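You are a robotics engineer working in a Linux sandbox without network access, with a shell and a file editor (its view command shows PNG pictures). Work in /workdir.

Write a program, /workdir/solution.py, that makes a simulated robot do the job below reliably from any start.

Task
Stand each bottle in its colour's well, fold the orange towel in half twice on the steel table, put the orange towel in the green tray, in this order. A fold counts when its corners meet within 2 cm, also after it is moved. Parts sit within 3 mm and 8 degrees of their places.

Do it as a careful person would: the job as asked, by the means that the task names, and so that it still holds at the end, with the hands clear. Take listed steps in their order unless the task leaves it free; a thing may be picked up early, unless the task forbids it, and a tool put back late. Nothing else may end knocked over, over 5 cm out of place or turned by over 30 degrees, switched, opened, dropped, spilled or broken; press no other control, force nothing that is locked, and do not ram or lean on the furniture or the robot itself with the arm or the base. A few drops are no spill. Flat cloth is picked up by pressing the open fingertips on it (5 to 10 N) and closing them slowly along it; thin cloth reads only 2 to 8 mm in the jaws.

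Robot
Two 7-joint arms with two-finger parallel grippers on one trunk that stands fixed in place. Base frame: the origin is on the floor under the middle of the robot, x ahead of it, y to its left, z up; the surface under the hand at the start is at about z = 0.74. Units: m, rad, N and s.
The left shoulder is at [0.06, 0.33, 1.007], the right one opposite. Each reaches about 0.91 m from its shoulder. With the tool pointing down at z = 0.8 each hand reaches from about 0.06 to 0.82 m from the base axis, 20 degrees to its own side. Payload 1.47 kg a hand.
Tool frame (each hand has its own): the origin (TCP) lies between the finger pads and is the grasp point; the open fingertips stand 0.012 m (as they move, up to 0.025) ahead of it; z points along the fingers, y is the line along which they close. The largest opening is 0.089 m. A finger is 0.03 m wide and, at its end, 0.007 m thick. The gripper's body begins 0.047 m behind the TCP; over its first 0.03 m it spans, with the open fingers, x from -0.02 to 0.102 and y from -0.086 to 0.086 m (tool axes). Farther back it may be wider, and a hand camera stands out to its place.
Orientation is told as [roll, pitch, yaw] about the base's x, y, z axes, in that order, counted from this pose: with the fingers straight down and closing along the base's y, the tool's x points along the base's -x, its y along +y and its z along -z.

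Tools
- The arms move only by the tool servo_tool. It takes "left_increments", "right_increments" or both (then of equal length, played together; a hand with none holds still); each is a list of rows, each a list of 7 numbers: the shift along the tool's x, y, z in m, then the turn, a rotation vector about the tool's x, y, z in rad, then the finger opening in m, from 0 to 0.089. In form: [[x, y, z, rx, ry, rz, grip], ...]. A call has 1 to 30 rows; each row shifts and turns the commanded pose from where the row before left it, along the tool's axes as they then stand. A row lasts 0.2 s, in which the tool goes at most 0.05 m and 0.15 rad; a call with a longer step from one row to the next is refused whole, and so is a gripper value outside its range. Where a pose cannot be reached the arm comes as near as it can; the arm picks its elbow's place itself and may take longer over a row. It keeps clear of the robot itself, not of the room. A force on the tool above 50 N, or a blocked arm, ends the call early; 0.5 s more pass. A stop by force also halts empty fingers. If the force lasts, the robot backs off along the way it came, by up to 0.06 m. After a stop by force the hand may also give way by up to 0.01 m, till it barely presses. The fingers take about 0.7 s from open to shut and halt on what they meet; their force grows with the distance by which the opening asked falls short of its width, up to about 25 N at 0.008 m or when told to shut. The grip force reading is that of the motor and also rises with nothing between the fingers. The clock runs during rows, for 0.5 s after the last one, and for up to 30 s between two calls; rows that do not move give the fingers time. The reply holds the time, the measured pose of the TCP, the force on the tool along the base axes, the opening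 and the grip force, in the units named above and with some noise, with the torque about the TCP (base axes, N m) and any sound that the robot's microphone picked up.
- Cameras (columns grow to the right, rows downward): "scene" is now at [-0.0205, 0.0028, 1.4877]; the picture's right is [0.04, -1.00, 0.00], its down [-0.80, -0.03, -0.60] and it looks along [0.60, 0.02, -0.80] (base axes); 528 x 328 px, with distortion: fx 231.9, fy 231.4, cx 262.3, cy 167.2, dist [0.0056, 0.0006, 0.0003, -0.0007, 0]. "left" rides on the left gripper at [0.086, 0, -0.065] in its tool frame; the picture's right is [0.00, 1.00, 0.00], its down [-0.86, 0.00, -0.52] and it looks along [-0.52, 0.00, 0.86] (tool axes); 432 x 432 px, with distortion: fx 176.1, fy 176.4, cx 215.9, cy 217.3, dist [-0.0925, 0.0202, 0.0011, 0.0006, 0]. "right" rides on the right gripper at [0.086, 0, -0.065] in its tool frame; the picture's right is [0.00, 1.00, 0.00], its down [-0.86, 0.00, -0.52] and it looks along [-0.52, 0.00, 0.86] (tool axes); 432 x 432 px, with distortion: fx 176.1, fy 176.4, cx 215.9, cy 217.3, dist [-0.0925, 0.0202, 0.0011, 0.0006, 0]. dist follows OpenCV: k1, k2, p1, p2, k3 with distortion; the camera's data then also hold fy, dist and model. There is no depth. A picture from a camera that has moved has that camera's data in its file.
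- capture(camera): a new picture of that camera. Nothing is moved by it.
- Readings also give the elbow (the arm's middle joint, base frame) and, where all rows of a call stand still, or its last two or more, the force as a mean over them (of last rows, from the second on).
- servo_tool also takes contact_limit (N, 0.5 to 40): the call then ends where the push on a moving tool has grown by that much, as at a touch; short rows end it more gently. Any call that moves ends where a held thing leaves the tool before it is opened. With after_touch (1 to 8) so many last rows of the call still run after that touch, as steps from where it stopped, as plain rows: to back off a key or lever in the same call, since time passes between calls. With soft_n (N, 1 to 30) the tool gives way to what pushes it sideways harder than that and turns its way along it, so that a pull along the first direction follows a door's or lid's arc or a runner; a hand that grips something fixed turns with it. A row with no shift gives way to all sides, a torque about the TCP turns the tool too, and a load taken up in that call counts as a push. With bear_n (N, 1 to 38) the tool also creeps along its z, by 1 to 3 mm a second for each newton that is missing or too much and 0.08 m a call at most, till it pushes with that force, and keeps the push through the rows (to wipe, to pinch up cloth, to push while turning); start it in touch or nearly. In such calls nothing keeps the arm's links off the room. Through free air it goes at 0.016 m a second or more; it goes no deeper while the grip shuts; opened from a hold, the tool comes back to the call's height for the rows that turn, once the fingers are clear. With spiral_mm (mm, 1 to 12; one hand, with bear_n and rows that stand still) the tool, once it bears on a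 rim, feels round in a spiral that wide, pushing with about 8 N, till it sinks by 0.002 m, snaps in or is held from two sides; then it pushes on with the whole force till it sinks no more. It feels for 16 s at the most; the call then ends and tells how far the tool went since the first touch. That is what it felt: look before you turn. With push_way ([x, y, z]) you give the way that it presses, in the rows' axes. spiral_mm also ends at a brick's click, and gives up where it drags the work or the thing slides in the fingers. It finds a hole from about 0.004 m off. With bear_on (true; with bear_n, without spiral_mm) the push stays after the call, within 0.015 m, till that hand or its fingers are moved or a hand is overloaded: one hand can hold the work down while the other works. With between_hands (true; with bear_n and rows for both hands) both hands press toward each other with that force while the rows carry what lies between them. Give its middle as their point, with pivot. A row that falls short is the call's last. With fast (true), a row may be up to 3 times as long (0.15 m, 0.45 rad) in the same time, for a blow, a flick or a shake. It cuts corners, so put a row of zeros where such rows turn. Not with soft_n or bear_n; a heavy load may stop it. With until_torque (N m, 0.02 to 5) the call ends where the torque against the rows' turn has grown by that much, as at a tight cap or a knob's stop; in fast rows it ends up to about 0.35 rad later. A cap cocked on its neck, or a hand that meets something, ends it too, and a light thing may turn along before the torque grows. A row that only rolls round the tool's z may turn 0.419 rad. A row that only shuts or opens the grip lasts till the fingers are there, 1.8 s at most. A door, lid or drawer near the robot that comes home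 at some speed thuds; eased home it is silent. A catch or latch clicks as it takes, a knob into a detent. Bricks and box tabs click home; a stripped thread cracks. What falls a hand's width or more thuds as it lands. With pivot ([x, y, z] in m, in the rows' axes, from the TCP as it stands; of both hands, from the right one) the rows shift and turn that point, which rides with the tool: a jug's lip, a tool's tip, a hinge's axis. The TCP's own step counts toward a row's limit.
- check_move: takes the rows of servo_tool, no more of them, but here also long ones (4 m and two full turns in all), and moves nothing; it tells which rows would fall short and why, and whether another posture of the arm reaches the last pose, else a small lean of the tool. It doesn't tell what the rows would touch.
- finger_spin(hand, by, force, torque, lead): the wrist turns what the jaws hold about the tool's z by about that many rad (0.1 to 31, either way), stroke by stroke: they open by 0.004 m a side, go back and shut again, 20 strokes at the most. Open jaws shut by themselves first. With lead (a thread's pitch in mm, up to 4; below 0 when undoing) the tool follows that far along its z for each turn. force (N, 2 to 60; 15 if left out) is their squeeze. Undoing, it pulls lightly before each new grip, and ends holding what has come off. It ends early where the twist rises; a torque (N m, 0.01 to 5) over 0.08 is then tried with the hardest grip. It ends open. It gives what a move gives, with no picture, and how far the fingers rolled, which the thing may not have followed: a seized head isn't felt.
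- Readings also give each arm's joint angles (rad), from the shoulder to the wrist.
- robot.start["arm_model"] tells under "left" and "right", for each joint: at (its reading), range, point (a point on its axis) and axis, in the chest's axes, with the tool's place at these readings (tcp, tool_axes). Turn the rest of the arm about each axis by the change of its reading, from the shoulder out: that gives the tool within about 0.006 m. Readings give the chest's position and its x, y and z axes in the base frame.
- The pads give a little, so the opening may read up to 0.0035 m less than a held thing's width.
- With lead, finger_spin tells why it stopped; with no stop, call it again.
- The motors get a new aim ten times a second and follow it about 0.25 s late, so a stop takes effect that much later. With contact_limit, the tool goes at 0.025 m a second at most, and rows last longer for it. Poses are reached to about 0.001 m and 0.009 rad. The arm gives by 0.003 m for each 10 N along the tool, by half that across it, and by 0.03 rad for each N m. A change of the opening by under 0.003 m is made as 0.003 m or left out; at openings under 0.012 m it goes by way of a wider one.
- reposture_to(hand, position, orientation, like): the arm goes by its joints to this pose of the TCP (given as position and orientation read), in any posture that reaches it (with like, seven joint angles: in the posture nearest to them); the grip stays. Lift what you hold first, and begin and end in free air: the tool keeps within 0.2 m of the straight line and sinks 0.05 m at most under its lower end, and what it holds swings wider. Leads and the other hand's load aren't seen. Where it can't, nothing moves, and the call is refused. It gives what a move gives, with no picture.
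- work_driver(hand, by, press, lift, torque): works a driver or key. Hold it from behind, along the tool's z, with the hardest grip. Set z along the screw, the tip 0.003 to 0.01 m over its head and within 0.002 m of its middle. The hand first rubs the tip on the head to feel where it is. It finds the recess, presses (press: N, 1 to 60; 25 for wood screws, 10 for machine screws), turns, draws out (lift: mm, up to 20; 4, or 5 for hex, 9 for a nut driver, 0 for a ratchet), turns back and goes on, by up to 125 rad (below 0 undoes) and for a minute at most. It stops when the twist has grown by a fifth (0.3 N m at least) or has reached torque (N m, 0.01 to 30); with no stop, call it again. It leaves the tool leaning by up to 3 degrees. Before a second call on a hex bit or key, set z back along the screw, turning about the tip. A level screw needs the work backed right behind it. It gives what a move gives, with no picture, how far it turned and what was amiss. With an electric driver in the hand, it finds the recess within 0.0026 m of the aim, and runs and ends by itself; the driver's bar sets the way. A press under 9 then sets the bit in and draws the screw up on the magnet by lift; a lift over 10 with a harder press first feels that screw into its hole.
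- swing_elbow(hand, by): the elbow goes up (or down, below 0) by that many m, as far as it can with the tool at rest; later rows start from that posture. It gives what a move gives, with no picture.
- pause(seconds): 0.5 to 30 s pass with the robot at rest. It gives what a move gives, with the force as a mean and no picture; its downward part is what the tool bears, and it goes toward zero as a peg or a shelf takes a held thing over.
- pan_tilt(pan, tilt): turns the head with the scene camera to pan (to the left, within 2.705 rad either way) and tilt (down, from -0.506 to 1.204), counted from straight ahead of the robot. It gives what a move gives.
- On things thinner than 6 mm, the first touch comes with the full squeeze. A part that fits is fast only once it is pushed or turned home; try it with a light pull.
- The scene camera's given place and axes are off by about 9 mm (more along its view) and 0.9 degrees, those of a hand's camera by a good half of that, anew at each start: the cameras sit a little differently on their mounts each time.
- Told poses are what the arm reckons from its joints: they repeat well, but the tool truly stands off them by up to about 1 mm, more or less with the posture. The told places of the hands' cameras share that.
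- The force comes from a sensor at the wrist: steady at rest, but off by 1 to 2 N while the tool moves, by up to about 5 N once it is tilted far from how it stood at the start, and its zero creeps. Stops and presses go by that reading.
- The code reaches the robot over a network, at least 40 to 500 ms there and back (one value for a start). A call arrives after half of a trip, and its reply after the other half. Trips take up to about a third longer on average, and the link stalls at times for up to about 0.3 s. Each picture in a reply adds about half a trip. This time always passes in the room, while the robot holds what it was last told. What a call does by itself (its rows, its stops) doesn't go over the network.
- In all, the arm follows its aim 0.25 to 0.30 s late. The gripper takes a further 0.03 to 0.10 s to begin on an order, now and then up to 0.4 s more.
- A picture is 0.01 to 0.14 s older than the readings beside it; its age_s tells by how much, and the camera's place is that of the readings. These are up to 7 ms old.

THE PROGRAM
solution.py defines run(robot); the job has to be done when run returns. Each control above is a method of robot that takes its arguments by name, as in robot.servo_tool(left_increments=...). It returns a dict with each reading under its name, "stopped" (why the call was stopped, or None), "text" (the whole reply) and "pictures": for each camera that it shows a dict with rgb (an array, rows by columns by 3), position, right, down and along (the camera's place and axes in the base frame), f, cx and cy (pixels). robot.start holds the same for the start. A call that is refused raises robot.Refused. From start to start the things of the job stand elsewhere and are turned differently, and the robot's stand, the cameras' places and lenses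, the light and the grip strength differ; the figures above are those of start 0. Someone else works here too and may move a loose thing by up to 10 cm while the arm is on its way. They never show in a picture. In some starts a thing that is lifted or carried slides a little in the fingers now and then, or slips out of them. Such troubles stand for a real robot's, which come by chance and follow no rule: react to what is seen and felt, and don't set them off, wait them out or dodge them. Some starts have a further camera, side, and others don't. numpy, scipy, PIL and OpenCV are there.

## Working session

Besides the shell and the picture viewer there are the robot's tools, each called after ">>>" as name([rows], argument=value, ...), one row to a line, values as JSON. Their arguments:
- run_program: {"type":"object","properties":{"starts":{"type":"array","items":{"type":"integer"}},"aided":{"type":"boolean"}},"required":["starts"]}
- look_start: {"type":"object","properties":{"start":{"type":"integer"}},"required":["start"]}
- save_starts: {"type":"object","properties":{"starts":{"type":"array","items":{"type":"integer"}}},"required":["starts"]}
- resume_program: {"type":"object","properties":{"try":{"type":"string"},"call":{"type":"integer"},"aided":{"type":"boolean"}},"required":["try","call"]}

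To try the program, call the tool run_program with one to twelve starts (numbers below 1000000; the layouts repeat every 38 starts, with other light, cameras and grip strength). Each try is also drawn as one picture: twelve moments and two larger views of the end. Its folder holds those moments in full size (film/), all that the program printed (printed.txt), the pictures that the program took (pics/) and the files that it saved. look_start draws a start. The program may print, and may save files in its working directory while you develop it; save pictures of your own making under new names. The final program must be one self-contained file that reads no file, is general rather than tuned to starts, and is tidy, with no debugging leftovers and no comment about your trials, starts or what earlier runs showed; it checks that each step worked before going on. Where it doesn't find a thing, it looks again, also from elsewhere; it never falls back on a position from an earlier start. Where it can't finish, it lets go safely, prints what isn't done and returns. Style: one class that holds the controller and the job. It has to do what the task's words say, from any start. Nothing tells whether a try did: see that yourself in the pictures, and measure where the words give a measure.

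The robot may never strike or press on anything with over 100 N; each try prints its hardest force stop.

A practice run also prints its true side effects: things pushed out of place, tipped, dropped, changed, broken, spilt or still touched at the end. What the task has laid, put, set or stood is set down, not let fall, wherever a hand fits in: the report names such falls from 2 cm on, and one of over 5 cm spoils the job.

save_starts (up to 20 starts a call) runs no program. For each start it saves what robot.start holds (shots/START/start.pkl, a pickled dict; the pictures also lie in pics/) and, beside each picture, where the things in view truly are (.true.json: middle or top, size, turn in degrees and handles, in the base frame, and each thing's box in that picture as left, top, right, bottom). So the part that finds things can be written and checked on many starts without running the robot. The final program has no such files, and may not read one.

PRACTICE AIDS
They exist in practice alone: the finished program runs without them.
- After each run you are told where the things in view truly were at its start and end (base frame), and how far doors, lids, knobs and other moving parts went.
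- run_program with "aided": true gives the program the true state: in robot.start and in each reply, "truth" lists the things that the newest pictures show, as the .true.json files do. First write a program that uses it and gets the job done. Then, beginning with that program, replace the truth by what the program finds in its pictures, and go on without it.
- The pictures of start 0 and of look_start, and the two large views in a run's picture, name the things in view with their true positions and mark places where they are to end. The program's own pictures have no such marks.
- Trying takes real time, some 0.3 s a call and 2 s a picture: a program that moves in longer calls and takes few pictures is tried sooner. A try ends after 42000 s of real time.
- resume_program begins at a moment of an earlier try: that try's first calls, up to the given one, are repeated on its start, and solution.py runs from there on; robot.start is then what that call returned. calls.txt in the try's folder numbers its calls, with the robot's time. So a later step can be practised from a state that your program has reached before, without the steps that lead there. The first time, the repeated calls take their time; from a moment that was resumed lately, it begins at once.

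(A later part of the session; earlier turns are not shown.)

```bash
cd /workdir; for s in 1010 1011 1012 1015 1023; do echo "=== $s"; cat runs/023_start$s/printed.txt | head -5; grep -n "Stopped\|EXC\|move_bottle" runs/023_start$s/log.txt | cut -c1-220; done
```

```text
=== 1010
54:40 77 take_bottle<move_bottle l  p[0.4554, 0.5331, 0.8898] F[0.5, 0.4, -0.3] M[-0.04, 0.04, 0.0] w0.0887 g0 q[-0.6, -0.2, 0.1, 2.8, -0.2, -0.1, 0.2]  
57:42 78 take_bottle<move_bottle l  p[0.4556, 0.5327, 0.8403] F[0.7, 0.1, -0.7] M[0.0, 0.04, 0.01] w0.0415 g0 q[-1.4, 0.0, 1.0, 2.8, 0.5, -0.3, -0.4]  
60:44 81 take_bottle<move_bottle l {'contact_limit': 3} p[0.4566, 0.5318, 0.7979] F[0.7, 0.2, -0.4] M[-0.01, 0.06, 0.01] w0.0415 g0 q[-1.1, 0.3, 0.9, 2.7, 0.7, -0.5, -0.6]  
61:45 84 take_bottle<move_bottle l  p[0.4564, 0.532, 0.7977] F[0.5, 0.4, -0.3] M[-0.03, 0.06, 0.01] w0.0295 g27 q[-1.1, 0.3, 0.9, 2.7, 0.7, -0.5, -0.6]  
62:46 86 take_bottle<move_bottle l  p[0.4565, 0.5315, 0.9122] F[0.7, 0.7, -1.2] M[-0.06, 0.05, -0.02] w0.0295 g27 q[-0.6, -0.3, 0.1, 2.8, -0.1, 0.0, 0.2]  
70:51 100 seat_bottle<move_bottle l  p[0.688, -0.2171, 0.8587] F[0.3, -0.1, -0.6] M[0.01, 0.03, 0.0] w0.0295 g27 q[0.7, 1.1, 0.1, 0.8, -0.3, 0.6, 0.4]  
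72:52 103 seat_bottle<move_bottle l {'contact_limit': 3} p[0.6888, -0.2171, 0.8316] F[0.1, 0.2, 0.2] M[0.05, 0.07, 0.0] w0.0295 g27 q[0.7, 1.2, 0.0, 0.8, -0.3, 0.6, 0.4] stopped in row 10 (left hand): the force on the to
74:53 109 seat_bottle<move_bottle l {'bear_n': 6, 'spiral_mm': 5} p[0.6884, -0.2172, 0.8082] F[0.8, 0.2, 0.1] M[0.05, 0.06, 0.0] w0.0295 g27 q[0.7, 1.2, 0.0, 0.8, -0.3, 0.5, 0.4] stopped in row 3 (left hand): it sank and
76:54 111 seat_bottle<move_bottle l {'bear_n': 6} p[0.6886, -0.2171, 0.8082] F[-2.4, 3.0, 5.5] M[0.07, 0.15, 0.0] w0.0295 g27 q[0.7, 1.2, 0.0, 0.8, -0.3, 0.5, 0.4]  
80:## move_bottle ('pink', 'left', None, True)
83:59 123 take_bottle<move_bottle l  p[0.5405, 0.4112, 0.8895] F[0.3, 0.0, -0.1] M[-0.01, 0.03, 0.0] w0.0887 g0 q[-0.2, -0.0, 0.0, 2.5, -0.2, 0.2, 0.3]  
86:61 124 take_bottle<move_bottle l  p[0.539, 0.4108, 0.8384] F[0.5, 0.3, -0.3] M[-0.04, 0.05, 0.0] w0.0521 g0 q[-0.2, 0.1, -0.0, 2.5, -0.4, 0.1, 0.4]  
89:63 127 take_bottle<move_bottle l {'contact_limit': 3} p[0.5405, 0.4105, 0.7972] F[0.4, 0.2, -0.1] M[-0.03, 0.04, 0.0] w0.0521 g0 q[-0.0, 0.2, -0.2, 2.5, -0.5, -0.1, 0.5]  
90:64 130 take_bottle<move_bottle l  p[0.5403, 0.4104, 0.7972] F[0.2, 0.4, 0.3] M[-0.04, 0.05, -0.01] w0.0384 g24 q[-0.0, 0.2, -0.2, 2.5, -0.5, -0.1, 0.5]  
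91:65 132 take_bottle<move_bottle l  p[0.5401, 0.4098, 0.9127] F[0.4, 0.2, -1.0] M[-0.03, 0.04, -0.01] w0.0384 g23 q[-0.2, -0.1, 0.0, 2.5, -0.1, 0.3, 0.2]  
97:69 141 seat_bottle<move_bottle l  p[0.6888, 0.0042, 0.8577] F[0.3, 0.2, -0.7] M[-0.04, 0.04, -0.01] w0.0384 g23 q[0.5, 0.7, -0.0, 1.5, -0.4, 0.6, 0.8]  
99:70 145 seat_bottle<move_bottle l {'contact_limit': 3} p[0.6897, 0.0026, 0.8073] F[0.1, 0.3, 0.4] M[-0.02, 0.06, -0.01] w0.0384 g23 q[0.6, 0.8, -0.1, 1.5, -0.4, 0.5, 0.9] stopped in row 15 (left hand): the force on the
101:71 146 seat_bottle<move_bottle l {'bear_n': 6} p[0.6898, 0.0028, 0.8072] F[-2.3, 0.9, 5.0] M[-0.07, 0.14, -0.02] w0.0384 g24 q[0.6, 0.8, -0.1, 1.5, -0.4, 0.5, 0.9]  
104:## move_bottle ('blue', 'left', None, True)
108:77 162 take_bottle<move_bottle r  p[0.4047, 0.2742, 0.8904] F[0.2, 0.0, 0.0] M[-0.01, 0.02, -0.01] w0.0887 g0 q[1.0, 0.9, 0.0, 0.8, -0.0, 1.3, 0.0]  
111:79 164 take_bottle<move_bottle r  p[0.4041, 0.2739, 0.8408] F[0.2, 0.1, 0.1] M[-0.02, 0.02, -0.01] w0.0471 g0 q[1.0, 1.0, 0.0, 1.0, -0.0, 1.2, 0.0]  
114:81 166 take_bottle<move_bottle r {'contact_limit': 3} p[0.4049, 0.2725, 0.7988] F[0.1, -0.2, -0.1] M[0.03, 0.01, 0.0] w0.0471 g0 q[1.0, 1.0, 0.0, 1.0, -0.0, 1.1, 0.0]  
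115:82 169 take_bottle<move_bottle r  p[0.4048, 0.2726, 0.7992] F[-0.1, 0.1, 0.2] M[-0.03, -0.01, 0.0] w0.0341 g23 q[1.0, 1.0, 0.0, 1.0, -0.0, 1.1, 0.0]  
116:83 171 take_bottle<move_bottle r  p[0.4052, 0.2726, 0.913] F[0.1, 0.0, -1.0] M[-0.02, 0.02, -0.01] w0.0341 g24 q[1.0, 0.9, 0.0, 0.8, -0.0, 1.4, 0.0]  
122:87 180 seat_bottle<move_bottle r  p[0.689, -0.1074, 0.86] F[0.0, -0.3, -0.3] M[0.03, -0.01, -0.01] w0.0341 g24 q[0.3, 0.8, 0.0, 1.2, -0.0, 1.2, -2.3]  
124:88 183 seat_bottle<move_bottle r {'contact_limit': 3} p[0.6895, -0.1064, 0.8234] F[0.3, 0.3, -0.6] M[0.01, -0.05, -0.01] w0.0341 g24 q[0.3, 0.8, 0.0, 1.2, -0.0, 1.1, -2.3] stopped in row 11 (right hand): the force on
126:89 184 seat_bottle<move_bottle r {'bear_n': 6} p[0.6893, -0.1068, 0.8101] F[3.2, 2.0, 0.1] M[0.06, -0.12, -0.02] w0.0341 g23 q[0.3, 0.8, 0.0, 1.2, -0.0, 1.0, -2.3]  
131:## move_bottle ('white', 'right', None, True)
135:95 196 take_bottle<move_bottle l  p[0.4135, 0.3947, 0.8903] F[-0.1, 0.0, -0.6] M[-0.01, -0.02, 0.0] w0.0883 g0 q[-0.2, -0.3, -0.0, 2.6, 0.0, 0.9, 0.1]  
138:97 197 take_bottle<move_bottle l  p[0.4156, 0.394, 0.8457] F[-0.1, -0.1, -0.5] M[0.01, -0.01, -0.01] w0.0391 g0 q[-0.2, -0.2, -0.0, 2.6, -0.0, 0.7, 0.1]  
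141:99 200 take_bottle<move_bottle l {'contact_limit': 3} p[0.4153, 0.395, 0.8042] F[0.0, 0.1, -0.5] M[-0.02, -0.02, -0.01] w0.0391 g0 q[-0.2, -0.0, -0.0, 2.6, 0.0, 0.6, 0.1]  
142:100 203 take_bottle<move_bottle l  p[0.415, 0.395, 0.804] F[-0.2, 0.0, -0.5] M[0.01, -0.05, -0.01] w0.0267 g27 q[-0.2, -0.0, -0.0, 2.6, 0.0, 0.6, 0.1]  
143:101 204 take_bottle<move_bottle l  p[0.4155, 0.3943, 0.8876] F[-0.2, -0.2, -1.2] M[0.04, -0.04, -0.02] w0.0000 g22 q[-0.2, -0.3, -0.0, 2.5, -0.0, 0.8, 0.1] stopped in row 5 (left hand): the held thing left the tool; 
144:## move_bottle ('yellow', 'left', None, False)
162:118 231 take_bottle<move_bottle l  p[0.4139, 0.3964, 0.8901] F[-0.1, 0.0, -0.6] M[0.0, -0.02, -0.01] w0.0887 g0 q[-0.2, -0.3, 0.0, 2.6, 0.0, 0.9, 0.1]  
165:120 232 take_bottle<move_bottle l  p[0.4143, 0.3959, 0.8465] F[-0.3, 0.0, -0.6] M[0.0, -0.05, -0.01] w0.0387 g0 q[-0.2, -0.2, 0.0, 2.6, -0.0, 0.7, 0.1]  
168:122 235 take_bottle<move_bottle l {'contact_limit': 3} p[0.4154, 0.3963, 0.8035] F[-0.2, -0.2, -0.6] M[0.03, -0.03, -0.01] w0.0387 g0 q[-0.2, -0.0, 0.0, 2.6, -0.0, 0.5, 0.1]  
169:123 237 take_bottle<move_bottle l  p[0.4155, 0.3963, 0.8037] F[-0.1, -0.1, -0.5] M[0.03, -0.02, -0.01] w0.0267 g28 q[-0.2, -0.0, 0.0, 2.6, -0.0, 0.5, 0.1]  
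170:124 239 take_bottle<move_bottle l  p[0.4157, 0.3959, 0.9189] F[-0.2, -0.1, -1.3] M[0.02, -0.02, -0.02] w0.0267 g27 q[-0.2, -0.3, 0.0, 2.5, -0.0, 0.9, 0.1]  
173:## move_bottle ('yellow', 'left', None, np.False_)
191:142 269 take_bottle<move_bottle r  p[0.498, 0.1944, 0.8908] F[0.0, 0.1, -0.1] M[-0.02, 0.01, -0.02] w0.0887 g0 q[0.9, 0.9, 0.0, 1.0, -0.0, 1.3, 0.1]  
194:144 271 take_bottle<move_bottle r  p[0.496, 0.1972, 0.8508] F[0.1, 0.1, 0.0] M[-0.01, 0.0, -0.02] w0.0372 g0 q[0.9, 0.9, 0.0, 1.1, -0.0, 1.2, 0.1]  
197:146 274 take_bottle<move_bottle r {'contact_limit': 3} p[0.4965, 0.196, 0.809] F[0.1, 0.2, -0.2] M[-0.03, 0.02, -0.02] w0.0372 g0 q[0.9, 0.9, 0.0, 1.1, -0.0, 1.1, 0.1]  
198:147 276 take_bottle<move_bottle r  p[0.4965, 0.1959, 0.8088] F[0.0, -0.1, 0.2] M[0.0, -0.01, -0.02] w0.0248 g27 q[0.9, 0.9, 0.0, 1.1, -0.0, 1.1, 0.1]  
199:148 278 take_bottle<move_bottle r  p[0.497, 0.1956, 0.923] F[-0.1, 0.2, -0.8] M[-0.04, -0.01, -0.02] w0.0248 g27 q[0.9, 0.9, 0.0, 0.9, -0.0, 1.4, 0.1]  
205:152 286 seat_bottle<move_bottle r  p[0.6891, -0.1611, 0.8695] F[-0.1, 0.1, -0.5] M[-0.02, -0.02, -0.02] w0.0248 g28 q[0.3, 0.7, -0.0, 1.3, 0.0, 1.1, -1.3]  
207:153 290 seat_bottle<move_bottle r {'contact_limit': 3} p[0.6893, -0.1621, 0.814] F[0.0, -0.1, 0.2] M[-0.01, -0.01, -0.02] w0.0248 g28 q[0.3, 0.8, -0.0, 1.3, 0.0, 1.0, -1.3] stopped in row 16 (right hand): the force o
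209:154 292 seat_bottle<move_bottle r {'bear_n': 6} p[0.6892, -0.1621, 0.814] F[-0.9, -0.6, 5.5] M[-0.03, 0.08, -0.01] w0.0248 g27 q[0.3, 0.8, -0.0, 1.4, 0.0, 1.0, -1.3]  
212:## move_bottle ('purple', 'right', None, True)
216:160 305 take_bottle<move_bottle l  p[0.3937, 0.2043, 0.8907] F[-0.2, -0.5, -0.4] M[0.07, -0.04, -0.01] w0.0887 g0 q[0.4, -0.3, 0.0, 2.6, 0.0, 0.9, 0.1]  
219:162 307 take_bottle<move_bottle l  p[0.3962, 0.2043, 0.8549] F[-0.2, -0.6, -0.5] M[0.09, -0.04, -0.01] w0.0440 g0 q[0.4, -0.2, 0.0, 2.6, 0.0, 0.7, 0.1]  
222:164 310 take_bottle<move_bottle l {'contact_limit': 3} p[0.3968, 0.2051, 0.8145] F[-0.3, -0.6, -0.5] M[0.09, -0.06, -0.01] w0.0440 g0 q[0.3, -0.1, 0.0, 2.6, 0.0, 0.6, 0.1]  
223:165 312 take_bottle<move_bottle l  p[0.3968, 0.2051, 0.8146] F[-0.3, -0.6, -0.1] M[0.06, -0.05, -0.01] w0.0307 g24 q[0.3, -0.1, 0.0, 2.6, 0.0, 0.6, 0.1]  
224:166 314 take_bottle<move_bottle l  p[0.3955, 0.2053, 0.9295] F[-0.4, -0.5, -1.1] M[0.07, -0.06, -0.01] w0.0307 g24 q[0.3, -0.3, 0.0, 2.5, 0.0, 1.0, 0.1]  
230:170 324 seat_bottle<move_bottle l  p[0.6881, 0.1127, 0.8755] F[-0.3, -0.6, -1.2] M[0.09, -0.05, -0.01] w0.0307 g24 q[0.3, 0.8, 0.0, 1.2, 0.0, 1.2, -2.3]  
232:171 326 seat_bottle<move_bottle l {'contact_limit': 3} p[0.6885, 0.113, 0.8425] F[-0.2, -0.3, -1.0] M[0.07, -0.02, 0.0] w0.0307 g24 q[0.3, 0.8, 0.0, 1.2, -0.0, 1.1, -2.3] stopped in row 11 (left hand): the force on t
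234:172 330 seat_bottle<move_bottle l {'bear_n': 6, 'spiral_mm': 5} p[0.6885, 0.1123, 0.8195] F[-0.3, -0.3, -0.1] M[0.05, -0.03, -0.01] w0.0307 g24 q[0.3, 0.8, 0.0, 1.2, -0.0, 1.1, -2.3] stopped in row 3 (left hand): it 
236:173 332 seat_bottle<move_bottle l {'bear_n': 6} p[0.6886, 0.1123, 0.8195] F[-3.6, 1.1, 5.5] M[0.06, 0.08, -0.01] w0.0307 g23 q[0.3, 0.8, 0.0, 1.2, -0.0, 1.1, -2.3]  
239:## move_bottle ('red', 'left', None, True)
242:178 344 take_bottle<move_bottle l  p[0.5878, 0.3235, 0.8904] F[0.0, -0.4, -0.3] M[0.05, -0.02, 0.01] w0.0887 g0 q[0.0, 0.1, -0.0, 2.2, -0.0, 0.6, 0.0]  
245:180 345 take_bottle<move_bottle l  p[0.5873, 0.3241, 0.8606] F[0.1, -0.4, -0.3] M[0.05, 0.0, 0.01] w0.0344 g0 q[0.0, 0.2, -0.0, 2.2, 0.0, 0.5, 0.0]  
248:182 348 take_bottle<move_bottle l {'contact_limit': 3} p[0.5884, 0.3242, 0.8194] F[0.1, -0.4, -0.3] M[0.05, 0.0, 0.02] w0.0344 g0 q[0.0, 0.3, -0.0, 2.2, 0.0, 0.4, 0.0]  
249:183 351 take_bottle<move_bottle l  p[0.5882, 0.3234, 0.8189] F[0.2, -0.3, -0.3] M[0.04, 0.01, 0.01] w0.0220 g27 q[0.0, 0.3, -0.0, 2.2, 0.0, 0.4, 0.0]  
250:184 352 take_bottle<move_bottle l  p[0.5887, 0.3234, 0.9347] F[0.2, -0.5, -0.7] M[0.07, 0.01, 0.01] w0.0220 g27 q[0.0, 0.1, -0.0, 2.1, 0.0, 0.7, 0.0]  
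256:188 362 seat_bottle<move_bottle l  p[0.6886, -0.0521, 0.88] F[-0.2, -0.6, -0.4] M[0.08, -0.03, 0.01] w0.0220 g27 q[0.5, 0.9, 0.0, 0.9, 0.2, 1.1, -0.9]  
258:189 366 seat_bottle<move_bottle l {'contact_limit': 3} p[0.6888, -0.0515, 0.8239] F[-0.3, -0.6, 0.3] M[0.06, -0.02, 0.0] w0.0220 g27 q[0.5, 1.0, 0.0, 1.0, 0.2, 1.0, -0.9] stopped in row 17 (left hand): the force on t
260:190 367 seat_bottle<move_bottle l {'bear_n': 6} p[0.689, -0.0518, 0.8239] F[-1.4, 0.6, 6.3] M[0.14, 0.08, 0.0] w0.0220 g27 q[0.5, 1.0, 0.0, 1.0, 0.2, 1.0, -0.9]  
263:## move_bottle ('green', 'left', None, True)
359:## Stopped, since these bottles are not in their wells: yellow. Not done: standing the bottles in their wells; folding the towel; putting the towel in the tray.
=== 1011
58:43 75 take_bottle<move_bottle l  p[0.4979, 0.4688, 0.8902] F[-0.3, 0.0, -0.3] M[0.01, -0.03, 0.0] w0.0888 g0 q[-0.2, 0.1, -0.1, 2.2, 0.0, 0.9, -0.1]  
61:45 77 take_bottle<move_bottle l  p[0.4986, 0.4652, 0.8346] F[-0.1, 0.1, 0.4] M[-0.03, -0.02, 0.01] w0.0416 g0 q[-0.3, 0.2, 0.0, 2.3, -0.0, 0.7, -0.0]  
64:47 80 take_bottle<move_bottle l {'contact_limit': 3} p[0.4982, 0.4654, 0.7927] F[-0.1, 0.5, 0.2] M[-0.07, -0.02, 0.0] w0.0416 g0 q[-0.3, 0.3, 0.0, 2.3, 0.0, 0.6, -0.0]  
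65:48 82 take_bottle<move_bottle l  p[0.4979, 0.4653, 0.7925] F[-0.2, 0.4, 0.3] M[-0.06, -0.04, 0.0] w0.0296 g24 q[-0.3, 0.3, 0.0, 2.3, 0.0, 0.6, -0.1]  
66:49 84 take_bottle<move_bottle l  p[0.4985, 0.4648, 0.9075] F[-0.2, 0.7, -0.3] M[-0.11, -0.04, 0.0] w0.0296 g24 q[-0.3, 0.0, 0.0, 2.2, 0.0, 0.9, -0.0]  
69:## move_bottle ('pink', 'left', array([0.3485, 0.1208, 0.74  ]), np.False_)
106:86 138 take_bottle<move_bottle l  p[0.543, 0.3072, 0.8896] F[0.2, -0.1, 0.0] M[0.02, 0.03, 0.01] w0.0888 g0 q[0.0, -0.1, 0.0, 2.5, -0.1, 0.2, 0.1]  
109:88 140 take_bottle<move_bottle l  p[0.5422, 0.3075, 0.838] F[0.1, 0.6, 0.0] M[-0.07, 0.01, -0.02] w0.0520 g0 q[0.0, 0.1, -0.0, 2.6, -0.2, 0.0, 0.2]  
112:90 142 take_bottle<move_bottle l {'contact_limit': 3} p[0.5432, 0.307, 0.7974] F[0.0, 0.3, -0.4] M[-0.04, -0.01, -0.01] w0.0520 g0 q[0.1, 0.2, -0.1, 2.6, -0.3, -0.1, 0.3]  
113:91 145 take_bottle<move_bottle l  p[0.5431, 0.307, 0.7978] F[-0.1, 0.6, 0.2] M[-0.06, 0.02, -0.03] w0.0388 g22 q[0.1, 0.2, -0.1, 2.6, -0.3, -0.1, 0.3]  
114:92 147 take_bottle<move_bottle l  p[0.5419, 0.3068, 0.9125] F[-0.2, 0.8, -0.8] M[-0.09, -0.04, -0.04] w0.0388 g22 q[0.0, -0.1, 0.0, 2.5, -0.1, 0.3, 0.1]  
120:96 156 seat_bottle<move_bottle l  p[0.6898, -0.0446, 0.8593] F[0.1, 0.1, -0.8] M[0.0, 0.01, 0.01] w0.0388 g22 q[0.6, 0.8, -0.0, 1.4, -0.4, 0.7, 0.9]  
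122:97 160 seat_bottle<move_bottle l {'contact_limit': 3} p[0.6901, -0.0449, 0.803] F[-0.2, 0.3, -0.3] M[-0.02, -0.02, 0.0] w0.0388 g22 q[0.6, 0.9, -0.0, 1.4, -0.4, 0.6, 0.9] stopped in row 16 (left hand): the force on t
124:98 161 seat_bottle<move_bottle l {'bear_n': 6} p[0.69, -0.0449, 0.8029] F[-3.8, 0.9, 5.4] M[0.04, -0.05, 0.04] w0.0388 g22 q[0.6, 0.9, -0.0, 1.4, -0.4, 0.6, 0.9]  
127:## move_bottle ('blue', 'left', None, True)
130:103 174 take_bottle<move_bottle l  p[0.6481, 0.2316, 0.8899] F[-0.9, 0.2, 1.5] M[0.05, -0.17, 0.09] w0.0888 g0 q[-0.1, 0.6, 0.0, 1.4, 0.6, 1.3, -2.1]  
133:105 176 take_bottle<move_bottle l  p[0.6469, 0.2325, 0.8417] F[-0.6, 0.3, 1.4] M[0.04, -0.12, 0.07] w0.0464 g0 q[-0.1, 0.7, 0.0, 1.5, 0.6, 1.2, -2.1]  
136:107 179 take_bottle<move_bottle l {'contact_limit': 3} p[0.6471, 0.2325, 0.7989] F[-0.1, 0.4, 1.4] M[0.04, -0.07, 0.02] w0.0464 g0 q[-0.1, 0.8, 0.1, 1.5, 0.6, 1.2, -2.2]  
137:108 182 take_bottle<move_bottle l  p[0.6471, 0.2326, 0.799] F[-0.3, 0.4, 1.7] M[0.05, -0.07, 0.04] w0.0335 g22 q[-0.1, 0.8, 0.1, 1.5, 0.6, 1.2, -2.2]  
138:109 184 take_bottle<move_bottle l  p[0.6467, 0.2326, 0.9133] F[-0.6, 0.4, 0.5] M[-0.01, -0.11, 0.07] w0.0335 g22 q[-0.1, 0.6, 0.0, 1.4, 0.6, 1.4, -2.1]  
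144:113 195 seat_bottle<move_bottle l  p[0.6887, -0.1545, 0.8621] F[-0.3, 0.4, -0.5] M[-0.05, -0.03, 0.0] w0.0335 g22 q[0.6, 0.9, 0.0, 1.2, -0.3, 0.4, 0.4]  
146:114 199 seat_bottle<move_bottle l {'contact_limit': 3} p[0.6885, -0.1539, 0.8042] F[-0.4, 0.3, 0.5] M[-0.05, 0.0, 0.0] w0.0335 g22 q[0.6, 1.0, 0.0, 1.2, -0.3, 0.3, 0.4] stopped in row 17 (left hand): the force on the
148:115 201 seat_bottle<move_bottle l {'bear_n': 6} p[0.6884, -0.1539, 0.8042] F[-0.7, 0.0, 4.8] M[-0.06, 0.0, 0.04] w0.0335 g22 q[0.6, 1.0, 0.0, 1.2, -0.3, 0.3, 0.4]  
151:## move_bottle ('white', 'left', None, True)
155:121 216 take_bottle<move_bottle r  p[0.3679, 0.2358, 0.8903] F[0.0, 0.0, 0.2] M[-0.01, 0.01, 0.0] w0.0888 g0 q[1.0, 0.5, 0.0, 1.7, -0.0, 0.7, 0.0]  
158:123 218 take_bottle<move_bottle r  p[0.3687, 0.2357, 0.8462] F[0.2, 0.0, 0.4] M[-0.01, 0.04, 0.01] w0.0388 g0 q[1.1, 0.6, 0.0, 1.7, -0.0, 0.6, 0.1]  
161:125 221 take_bottle<move_bottle r {'contact_limit': 3} p[0.3691, 0.2356, 0.8041] F[0.2, -0.1, 0.5] M[-0.01, 0.04, 0.02] w0.0388 g0 q[1.0, 0.6, 0.0, 1.7, -0.0, 0.5, 0.1]  
162:126 223 take_bottle<move_bottle r  p[0.3691, 0.2357, 0.804] F[0.2, 0.0, 0.5] M[-0.02, 0.04, 0.01] w0.0268 g24 q[1.0, 0.6, 0.0, 1.7, -0.0, 0.5, 0.1]  
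< truncated lines 101-282 >
...0.02, 0.0] w0.0248 g27 q[0.2, 0.8, 0.0, 1.2, 0.2, 1.1, -1.2]  
252:187 370 seat_bottle<move_bottle r {'contact_limit': 3} p[0.739, -0.1604, 0.8138] F[0.8, -0.2, 0.3] M[-0.01, -0.06, -0.01] w0.0248 g27 q[0.2, 0.9, 0.0, 1.2, 0.2, 1.0, -1.3] stopped in row 16 (right hand): the force on
254:188 372 seat_bottle<move_bottle r {'bear_n': 6} p[0.7397, -0.1605, 0.814] F[-1.2, -0.4, 5.1] M[-0.02, 0.01, -0.01] w0.0248 g27 q[0.2, 0.9, 0.0, 1.2, 0.2, 1.0, -1.3]  
257:## move_bottle ('purple', 'right', None, True)
261:194 386 take_bottle<move_bottle l  p[0.7032, 0.2162, 0.8895] F[0.4, -0.2, 0.1] M[0.02, 0.06, 0.0] w0.0887 g0 q[0.2, 0.5, 0.0, 1.6, 0.0, 0.7, -0.1]  
264:196 388 take_bottle<move_bottle l  p[0.7024, 0.2171, 0.8564] F[0.3, 0.0, 0.0] M[0.0, 0.05, 0.0] w0.0435 g0 q[0.2, 0.6, 0.0, 1.7, 0.0, 0.7, -0.1]  
267:198 391 take_bottle<move_bottle l {'contact_limit': 3} p[0.7019, 0.2177, 0.8139] F[0.5, -0.1, -0.4] M[0.01, 0.07, 0.0] w0.0435 g0 q[0.2, 0.6, 0.0, 1.7, 0.0, 0.6, -0.1]  
268:199 393 take_bottle<move_bottle l  p[0.7022, 0.2179, 0.8144] F[0.2, -0.2, 0.1] M[0.02, 0.07, 0.01] w0.0307 g24 q[0.2, 0.6, 0.0, 1.7, 0.0, 0.6, -0.1]  
269:200 395 take_bottle<move_bottle l  p[0.702, 0.2175, 0.9293] F[0.4, 0.0, -0.9] M[-0.01, 0.05, 0.0] w0.0307 g24 q[0.2, 0.5, 0.0, 1.6, 0.0, 0.8, -0.1]  
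275:204 404 seat_bottle<move_bottle l  p[0.7384, 0.1141, 0.8743] F[0.2, -0.3, -0.5] M[0.05, 0.04, -0.01] w0.0307 g24 q[0.2, 0.9, 0.0, 1.1, 0.2, 1.1, -1.2]  
277:205 408 seat_bottle<move_bottle l {'contact_limit': 3} p[0.7389, 0.1146, 0.8217] F[-0.2, -0.2, 0.2] M[0.06, 0.02, 0.01] w0.0307 g24 q[0.2, 0.9, 0.0, 1.1, 0.2, 1.0, -1.2] stopped in row 15 (left hand): the force on th
279:206 409 seat_bottle<move_bottle l {'bear_n': 6} p[0.739, 0.1145, 0.8217] F[-0.8, 0.1, 5.7] M[0.12, 0.19, 0.0] w0.0307 g24 q[0.2, 0.9, 0.0, 1.1, 0.2, 1.0, -1.2]  
282:## move_bottle ('red', 'left', None, True)
285:211 421 take_bottle<move_bottle l  p[0.491, 0.2962, 0.8908] F[0.8, -0.2, 0.0] M[0.03, 0.12, 0.02] w0.0887 g0 q[0.0, -0.2, 0.0, 2.7, -0.1, 0.2, 0.2]  
288:213 422 take_bottle<move_bottle l  p[0.49, 0.2962, 0.8613] F[0.5, 0.2, 0.1] M[-0.02, 0.08, 0.0] w0.0340 g0 q[-0.0, -0.1, 0.1, 2.7, -0.2, 0.1, 0.2]  
291:215 426 take_bottle<move_bottle l {'contact_limit': 3} p[0.4901, 0.2975, 0.8188] F[0.9, 0.0, 0.3] M[0.0, 0.14, 0.0] w0.0340 g0 q[-0.2, 0.0, 0.1, 2.7, -0.9, -0.0, 0.8]  
292:216 428 take_bottle<move_bottle l  p[0.49, 0.2975, 0.8187] F[0.8, 0.0, 0.3] M[0.0, 0.12, 0.01] w0.0220 g27 q[-0.2, 0.0, 0.1, 2.7, -0.8, -0.0, 0.8]  
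293:217 430 take_bottle<move_bottle l  p[0.4889, 0.297, 0.9338] F[0.3, -0.2, -0.3] M[0.02, 0.04, 0.02] w0.0220 g28 q[-0.0, -0.3, 0.1, 2.7, -0.0, 0.4, 0.1]  
299:221 439 seat_bottle<move_bottle l  p[0.7384, -0.0504, 0.8783] F[0.1, -0.5, -0.1] M[0.08, 0.01, 0.02] w0.0220 g27 q[0.4, 1.0, 0.0, 1.0, 0.3, 0.8, -0.7]  
301:222 442 seat_bottle<move_bottle l {'contact_limit': 3} p[0.7386, -0.0505, 0.8466] F[0.3, -0.2, -0.2] M[0.03, 0.05, 0.0] w0.0220 g27 q[0.4, 1.0, 0.0, 1.0, 0.3, 0.8, -0.8] stopped in row 11 (left hand): the force on th
303:223 461 seat_bottle<move_bottle l {'bear_n': 6, 'spiral_mm': 5} p[0.7368, -0.0499, 0.8239] F[6.7, -1.4, 4.0] M[0.0, -0.31, 0.03] w0.0220 g27 q[0.4, 1.0, 0.1, 1.1, 0.3, 0.7, -0.8]  nts allow a turn about the tool's z 
305:224 462 seat_bottle<move_bottle l {'bear_n': 6} p[0.7367, -0.0499, 0.8239] F[6.4, -0.5, 6.1] M[0.07, -0.22, 0.01] w0.0220 g27 q[0.4, 1.0, 0.1, 1.1, 0.3, 0.7, -0.8]  
308:## move_bottle ('green', 'left', None, True)
360:## Stopped, since the towel does not lie neatly folded. Not done: folding the towel; putting the towel in the tray.
=== 1023
79:61 146 take_bottle<move_bottle l  p[0.5659, 0.3345, 0.8901] F[-0.3, 0.2, 0.1] M[-0.04, -0.03, -0.04] w0.0889 g0 q[0.0, 0.1, 0.1, 2.3, -1.0, 0.6, 1.7]  
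82:63 148 take_bottle<move_bottle l  p[0.5644, 0.3344, 0.8399] F[-0.2, 0.2, 0.0] M[-0.05, -0.03, -0.04] w0.0418 g0 q[0.1, 0.2, 0.0, 2.3, -1.2, 0.5, 1.9]  
85:65 151 take_bottle<move_bottle l {'contact_limit': 3} p[0.5646, 0.3348, 0.7978] F[-0.4, 0.1, 0.0] M[-0.04, -0.04, -0.03] w0.0418 g0 q[0.1, 0.3, -0.0, 2.3, -1.3, 0.5, 2.0]  
86:66 154 take_bottle<move_bottle l  p[0.5645, 0.3348, 0.7981] F[-0.6, 0.4, 2.6] M[-0.03, -0.02, -0.03] w0.0295 g27 q[0.1, 0.3, -0.0, 2.3, -1.3, 0.4, 2.0]  
87:67 156 take_bottle<move_bottle l  p[0.5642, 0.3338, 0.9122] F[-0.6, 0.1, 0.1] M[-0.05, -0.05, -0.06] w0.0295 g27 q[0.1, 0.0, 0.1, 2.3, -0.9, 0.6, 1.6]  
93:71 167 seat_bottle<move_bottle l  p[0.6884, -0.1642, 0.8595] F[-0.3, 0.5, -0.5] M[-0.07, -0.05, -0.03] w0.0295 g27 q[0.6, 0.9, 0.1, 1.2, -0.3, 0.4, 0.4]  
95:72 171 seat_bottle<move_bottle l {'contact_limit': 3} p[0.6886, -0.1653, 0.8029] F[-0.2, 0.6, 0.4] M[-0.08, 0.0, -0.04] w0.0295 g27 q[0.6, 1.0, 0.0, 1.2, -0.3, 0.4, 0.4] stopped in row 17 (left hand): the force on the
97:73 173 seat_bottle<move_bottle l {'bear_n': 6} p[0.6888, -0.1653, 0.8028] F[-2.3, 1.7, 6.2] M[-0.04, 0.17, -0.04] w0.0295 g28 q[0.6, 1.0, 0.0, 1.2, -0.3, 0.4, 0.4]  
100:## move_bottle ('pink', 'left', None, True)
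103:78 185 take_bottle<move_bottle l  p[0.5123, 0.2563, 0.8899] F[-0.2, 0.4, 0.0] M[-0.06, -0.04, 0.0] w0.0886 g0 q[0.3, 0.1, -0.1, 2.2, 0.0, 0.9, -0.1]  
106:80 187 take_bottle<move_bottle l  p[0.513, 0.2588, 0.8361] F[-0.3, 0.3, 0.1] M[-0.06, -0.04, -0.01] w0.0515 g0 q[0.3, 0.2, -0.1, 2.3, 0.0, 0.7, -0.1]  
109:82 191 take_bottle<move_bottle l {'contact_limit': 3} p[0.5128, 0.2577, 0.7931] F[-0.1, 0.3, 0.1] M[-0.05, -0.02, 0.0] w0.0515 g0 q[0.3, 0.3, -0.1, 2.3, 0.0, 0.6, -0.1]  
110:83 193 take_bottle<move_bottle l  p[0.5129, 0.2578, 0.7935] F[-0.1, 0.5, 0.5] M[-0.07, -0.02, 0.0] w0.0389 g24 q[0.3, 0.3, -0.1, 2.3, 0.0, 0.6, -0.1]  
111:84 195 take_bottle<move_bottle l  p[0.5133, 0.2582, 0.9083] F[-0.4, 0.4, -0.7] M[-0.07, -0.05, 0.0] w0.0389 g25 q[0.3, 0.0, -0.1, 2.2, 0.0, 0.9, -0.1]  
117:88 206 seat_bottle<move_bottle l  p[0.6897, 0.056, 0.8552] F[0.1, 1.2, -0.7] M[-0.14, -0.01, -0.01] w0.0389 g24 q[0.4, 0.9, -0.0, 1.0, -0.0, 1.2, -2.5]  
119:89 210 seat_bottle<move_bottle l {'contact_limit': 3} p[0.6897, 0.0556, 0.7983] F[-0.4, 0.2, 0.2] M[-0.04, -0.04, 0.0] w0.0389 g24 q[0.4, 1.0, 0.0, 1.1, -0.0, 1.1, -2.5] stopped in row 17 (left hand): the force on th
121:90 212 seat_bottle<move_bottle l {'bear_n': 6} p[0.6897, 0.0554, 0.7982] F[-2.2, 0.9, 4.7] M[0.05, 0.08, 0.01] w0.0389 g24 q[0.4, 1.0, 0.0, 1.1, -0.0, 1.1, -2.5]  
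124:## move_bottle ('blue', 'left', None, True)
128:96 227 take_bottle<move_bottle r  p[0.4525, -0.2371, 0.8902] F[-0.2, -0.2, 0.4] M[0.03, -0.02, 0.01] w0.0889 g0 q[0.2, -0.1, 0.0, 2.4, 0.0, 0.9, -0.0]  
131:## move_bottle ('white', 'right', None, False)
157:123 296 take_bottle<move_bottle l  p[0.6351, 0.5011, 0.8886] F[-0.3, 0.2, 0.0] M[-0.03, -0.05, -0.02] w0.0889 g0 q[-0.3, 0.3, 0.0, 2.1, 0.0, 0.3, -0.1]  
160:125 298 take_bottle<move_bottle l  p[0.6334, 0.5004, 0.842] F[-0.2, 0.4, 0.1] M[-0.06, -0.04, -0.03] w0.0472 g0 q[-0.3, 0.4, 0.0, 2.1, 0.0, 0.2, -0.1]  
163:127 301 take_bottle<move_bottle l {'contact_limit': 3} p[0.6335, 0.5009, 0.799] F[-0.2, 0.2, -0.1] M[-0.04, -0.04, -0.02] w0.0468 g0 q[-0.3, 0.5, 0.0, 2.1, 0.0, 0.1, -0.1]  
164:128 304 take_bottle<move_bottle l  p[0.6334, 0.501, 0.7993] F[-0.3, 0.2, 0.2] M[-0.04, -0.04, -0.02] w0.0338 g24 q[-0.3, 0.5, 0.0, 2.1, 0.0, 0.1, -0.1]  
165:129 306 take_bottle<move_bottle l  p[0.6325, 0.5004, 0.9145] F[-0.1, 0.2, -0.8] M[-0.03, -0.04, -0.02] w0.0338 g24 q[-0.3, 0.2, 0.0, 2.1, 0.0, 0.4, -0.1]  
171:133 318 seat_bottle<move_bottle l  p[0.6893, -0.0551, 0.8615] F[-0.2, 0.2, -0.6] M[-0.03, -0.03, -0.01] w0.0338 g24 q[0.6, 0.8, -0.0, 1.3, -0.4, 0.7, 0.9]  
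173:134 323 seat_bottle<move_bottle l {'contact_limit': 3} p[0.6887, -0.0539, 0.8042] F[-0.5, 0.3, 0.8] M[0.0, -0.03, 0.0] w0.0338 g25 q[0.6, 0.9, -0.0, 1.3, -0.4, 0.6, 0.9] stopped in row 17 (left hand): the force on th
175:135 324 seat_bottle<move_bottle l {'bear_n': 6} p[0.6885, -0.0541, 0.8043] F[-0.6, 0.3, 5.7] M[0.03, 0.07, -0.01] w0.0338 g25 q[0.6, 0.9, -0.0, 1.3, -0.4, 0.6, 0.9]  
178:## move_bottle ('white', 'left', None, True)
181:140 336 take_bottle<move_bottle l  p[0.4143, 0.2796, 0.8896] F[-0.2, 0.1, 0.0] M[-0.02, -0.03, 0.0] w0.0886 g0 q[0.1, -0.3, 0.0, 2.6, -0.0, 0.9, -0.1]  
184:142 338 take_bottle<move_bottle l  p[0.415, 0.282, 0.8465] F[0.0, 0.3, 0.1] M[-0.05, 0.0, 0.01] w0.0385 g0 q[0.1, -0.2, -0.0, 2.6, -0.0, 0.7, -0.1]  
187:144 341 take_bottle<move_bottle l {'contact_limit': 3} p[0.4152, 0.2809, 0.8039] F[-0.2, 0.3, 0.1] M[-0.05, -0.03, 0.0] w0.0385 g0 q[0.1, -0.1, -0.0, 2.6, -0.0, 0.5, -0.1]  
188:145 343 take_bottle<move_bottle l  p[0.4152, 0.2807, 0.804] F[-0.3, 0.4, 0.1] M[-0.03, -0.03, 0.01] w0.0266 g27 q[0.1, -0.0, -0.0, 2.6, 0.0, 0.6, -0.1]  
189:146 345 take_bottle<move_bottle l  p[0.4141, 0.2807, 0.9184] F[-0.1, 0.1, -0.7] M[-0.02, -0.02, 0.0] w0.0266 g27 q[0.1, -0.3, -0.0, 2.5, 0.0, 1.0, -0.1]  
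195:150 354 seat_bottle<move_bottle l  p[0.6882, 0.1103, 0.8656] F[-0.3, 0.3, -0.3] M[-0.05, -0.05, 0.0] w0.0266 g28 q[0.3, 0.8, -0.0, 1.2, 0.0, 1.2, -1.2]  
197:151 358 seat_bottle<move_bottle l {'contact_limit': 3} p[0.6885, 0.1106, 0.8132] F[0.1, -0.6, -0.2] M[-0.1, -0.05, 0.01] w0.0266 g27 q[0.3, 0.8, -0.0, 1.2, 0.0, 1.1, -1.2] stopped in row 16 (left hand): the force on 
199:152 360 seat_bottle<move_bottle l {'bear_n': 6} p[0.689, 0.1105, 0.809] F[-1.0, -1.4, 5.3] M[-0.04, 0.03, 0.01] w0.0266 g27 q[0.3, 0.9, -0.0, 1.2, 0.0, 1.0, -1.2]  
203:## move_bottle ('yellow', 'left', None, True)
206:157 371 take_bottle<move_bottle l  p[0.3482, 0.36, 0.8914] F[-0.2, 0.0, 0.0] M[-0.01, -0.03, 0.0] w0.0889 g0 q[-0.1, -0.9, 0.0, 3.1, 0.1, 0.5, -0.2]  
209:159 374 take_bottle<move_bottle l  p[0.35, 0.362, 0.8502] F[-0.2, 0.0, 0.0] M[-0.01, -0.03, 0.0] w0.0371 g0 q[0.5, -1.0, -1.0, 3.1, -1.3, 0.6, 0.6]  
212:161 378 take_bottle<move_bottle l {'contact_limit': 3} p[0.35, 0.3622, 0.8093] F[-0.3, 0.3, 0.0] M[-0.05, -0.04, -0.02] w0.0371 g0 q[0.6, -0.8, -1.3, 3.0, -1.7, 0.4, 0.9]  
213:162 380 take_bottle<move_bottle l  p[0.3498, 0.362, 0.8094] F[-0.3, 0.2, 0.0] M[-0.04, -0.05, -0.02] w0.0248 g27 q[0.6, -0.8, -1.3, 3.0, -1.7, 0.4, 0.9]  
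214:163 382 take_bottle<move_bottle l  p[0.3504, 0.3626, 0.9249] F[-0.2, 0.1, -0.5] M[-0.03, -0.03, -0.01] w0.0248 g27 q[0.5, -1.3, -0.7, 3.0, -0.9, 1.0, 0.5]  
232:## move_bottle ('purple', 'left', None, True)
235:178 418 take_bottle<move_bottle l  p[0.4887, 0.3202, 0.8901] F[-0.2, 0.2, 0.0] M[-0.03, -0.03, -0.01] w0.0886 g0 q[0.0, -0.2, -0.0, 2.7, -0.0, 0.2, 0.1]  
238:180 420 take_bottle<move_bottle l  p[0.4887, 0.321, 0.8508] F[-0.2, 0.2, -0.1] M[-0.03, -0.04, -0.01] w0.0367 g0 q[-0.0, -0.1, 0.0, 2.7, -0.1, 0.0, 0.1]  
241:182 423 take_bottle<move_bottle l {'contact_limit': 3} p[0.4899, 0.3221, 0.8098] F[-0.1, 0.2, 0.0] M[-0.03, -0.02, -0.01] w0.0367 g0 q[0.1, 0.1, -0.2, 2.7, -0.5, -0.1, 0.4]  
242:183 426 take_bottle<move_bottle l  p[0.4897, 0.3221, 0.8095] F[0.0, 0.1, 0.0] M[-0.03, 0.0, -0.01] w0.0248 g28 q[0.1, 0.1, -0.1, 2.7, -0.5, -0.1, 0.4]  
243:184 428 take_bottle<move_bottle l  p[0.4898, 0.3227, 0.9245] F[-0.4, 0.2, -0.5] M[-0.03, -0.07, -0.01] w0.0248 g28 q[-0.2, -0.3, 0.3, 2.7, 0.2, 0.3, -0.1]  
249:188 439 seat_bottle<move_bottle l  p[0.6881, -0.1099, 0.8708] F[-0.2, 0.5, -0.4] M[-0.06, -0.04, 0.01] w0.0248 g27 q[0.5, 1.0, 0.0, 1.0, 0.4, 0.9, -1.0]  
251:189 443 seat_bottle<move_bottle l {'contact_limit': 3} p[0.689, -0.1104, 0.8144] F[0.1, 0.4, 0.6] M[-0.08, -0.04, 0.0] w0.0248 g27 q[0.5, 1.0, 0.0, 1.0, 0.4, 0.8, -1.0] stopped in row 17 (left hand): the force on the
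253:190 445 seat_bottle<move_bottle l {'bear_n': 6} p[0.6893, -0.1109, 0.8143] F[-0.6, 1.2, 5.2] M[-0.03, -0.07, 0.01] w0.0248 g27 q[0.5, 1.0, 0.0, 1.0, 0.4, 0.8, -1.0]  
256:## move_bottle ('purple', 'left', None, True)
259:195 458 take_bottle<move_bottle l  p[0.4455, 0.4029, 0.8893] F[-0.2, 0.0, 0.2] M[0.01, -0.04, 0.01] w0.0889 g0 q[-0.2, -0.1, -0.0, 2.4, -0.0, 0.8, 0.1]  
262:197 460 take_bottle<move_bottle l  p[0.4467, 0.4032, 0.8568] F[-0.4, 0.3, 0.2] M[-0.04, -0.06, 0.0] w0.0443 g0 q[-0.2, -0.1, -0.0, 2.5, -0.0, 0.7, 0.1]  
265:199 464 take_bottle<move_bottle l {'contact_limit': 3} p[0.4475, 0.4011, 0.8138] F[-0.1, 0.1, 0.2] M[-0.02, -0.03, 0.0] w0.0443 g0 q[-0.2, 0.0, -0.0, 2.5, 0.0, 0.6, 0.1]  
266:200 466 take_bottle<move_bottle l  p[0.4472, 0.4011, 0.8136] F[-0.2, 0.1, 0.3] M[-0.03, -0.04, 0.0] w0.0310 g26 q[-0.2, 0.0, -0.0, 2.5, 0.0, 0.6, 0.1]  
267:201 469 take_bottle<move_bottle l  p[0.4469, 0.4012, 0.9283] F[-0.3, 0.2, -0.6] M[-0.02, -0.05, 0.0] w0.0310 g25 q[-0.2, -0.2, -0.0, 2.4, -0.0, 1.0, 0.1]  
273:205 478 seat_bottle<move_bottle l  p[0.6888, 0.1667, 0.8751] F[-0.3, 0.2, -0.4] M[-0.03, -0.06, 0.0] w0.0310 g25 q[0.2, 0.7, 0.0, 1.3, 0.0, 1.1, -1.3]  
275:206 481 seat_bottle<move_bottle l {'contact_limit': 3} p[0.6886, 0.1653, 0.8421] F[-0.3, -0.5, 0.0] M[-0.1, -0.05, 0.0] w0.0310 g26 q[0.3, 0.7, 0.0, 1.3, -0.0, 1.1, -1.3] stopped in row 11 (left hand): the force on t
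277:207 500 seat_bottle<move_bottle l {'bear_n': 6, 'spiral_mm': 5} p[0.6857, 0.1639, 0.8192] F[9.9, 1.5, 2.9] M[0.03, -0.55, -0.02] w0.0310 g25 q[0.3, 0.7, 0.0, 1.4, -0.0, 0.9, -1.3]  low a turn about the tool's z of: [
279:208 502 seat_bottle<move_bottle l {'bear_n': 6} p[0.6857, 0.164, 0.8192] F[9.1, 1.9, 5.3] M[0.03, -0.45, -0.03] w0.0310 g25 q[0.3, 0.7, 0.0, 1.4, -0.0, 0.9, -1.3]  
283:## move_bottle ('red', 'left', None, True)
286:213 514 take_bottle<move_bottle l  p[0.5448, 0.4008, 0.8895] F[-0.4, 0.1, 0.1] M[-0.01, -0.07, 0.0] w0.0889 g0 q[-0.1, 0.0, 0.0, 2.3, -0.1, 0.5, 0.2]  
289:215 516 take_bottle<move_bottle l  p[0.5437, 0.3999, 0.8614] F[-0.5, 0.1, 0.1] M[-0.02, -0.08, -0.01] w0.0335 g0 q[-0.1, 0.1, 0.0, 2.4, -0.1, 0.5, 0.2]  
292:217 520 take_bottle<move_bottle l {'contact_limit': 3} p[0.5441, 0.3992, 0.8189] F[-0.4, 0.2, 0.1] M[-0.02, -0.06, 0.0] w0.0335 g0 q[-0.1, 0.2, -0.0, 2.4, -0.1, 0.3, 0.2]  
293:218 522 take_bottle<move_bottle l  p[0.5441, 0.3991, 0.8191] F[-0.5, 0.2, 0.0] M[-0.04, -0.08, -0.01] w0.0220 g27 q[-0.1, 0.2, -0.0, 2.4, -0.1, 0.3, 0.2]  
294:219 524 take_bottle<move_bottle l  p[0.5429, 0.3993, 0.9342] F[-0.3, 0.1, -0.2] M[-0.02, -0.06, 0.0] w0.0220 g28 q[-0.1, -0.1, 0.0, 2.3, -0.0, 0.7, 0.2]  
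300:223 534 seat_bottle<move_bottle l  p[0.6876, 0.0007, 0.8799] F[-0.3, 0.2, -0.3] M[-0.03, -0.06, 0.01] w0.0216 g26 q[0.4, 0.8, 0.0, 1.2, 0.2, 1.0, -1.0]  
302:224 538 seat_bottle<move_bottle l {'contact_limit': 3} p[0.6891, 0.0001, 0.8239] F[-0.4, 0.1, 0.5] M[-0.06, -0.02, 0.01] w0.0216 g27 q[0.4, 0.9, -0.0, 1.2, 0.3, 0.9, -1.0] stopped in row 16 (left hand): the force on 
304:225 540 seat_bottle<move_bottle l {'bear_n': 6} p[0.6895, 0.0, 0.8239] F[-2.1, 0.4, 6.1] M[-0.02, 0.15, 0.01] w0.0216 g28 q[0.4, 0.9, -0.0, 1.2, 0.3, 0.9, -1.0]  
307:## move_bottle ('green', 'left', None, True)
412:## Stopped, since these bottles are not in their wells: pink. Not done: standing the bottles in their wells; folding the towel; putting the towel in the tray.
```

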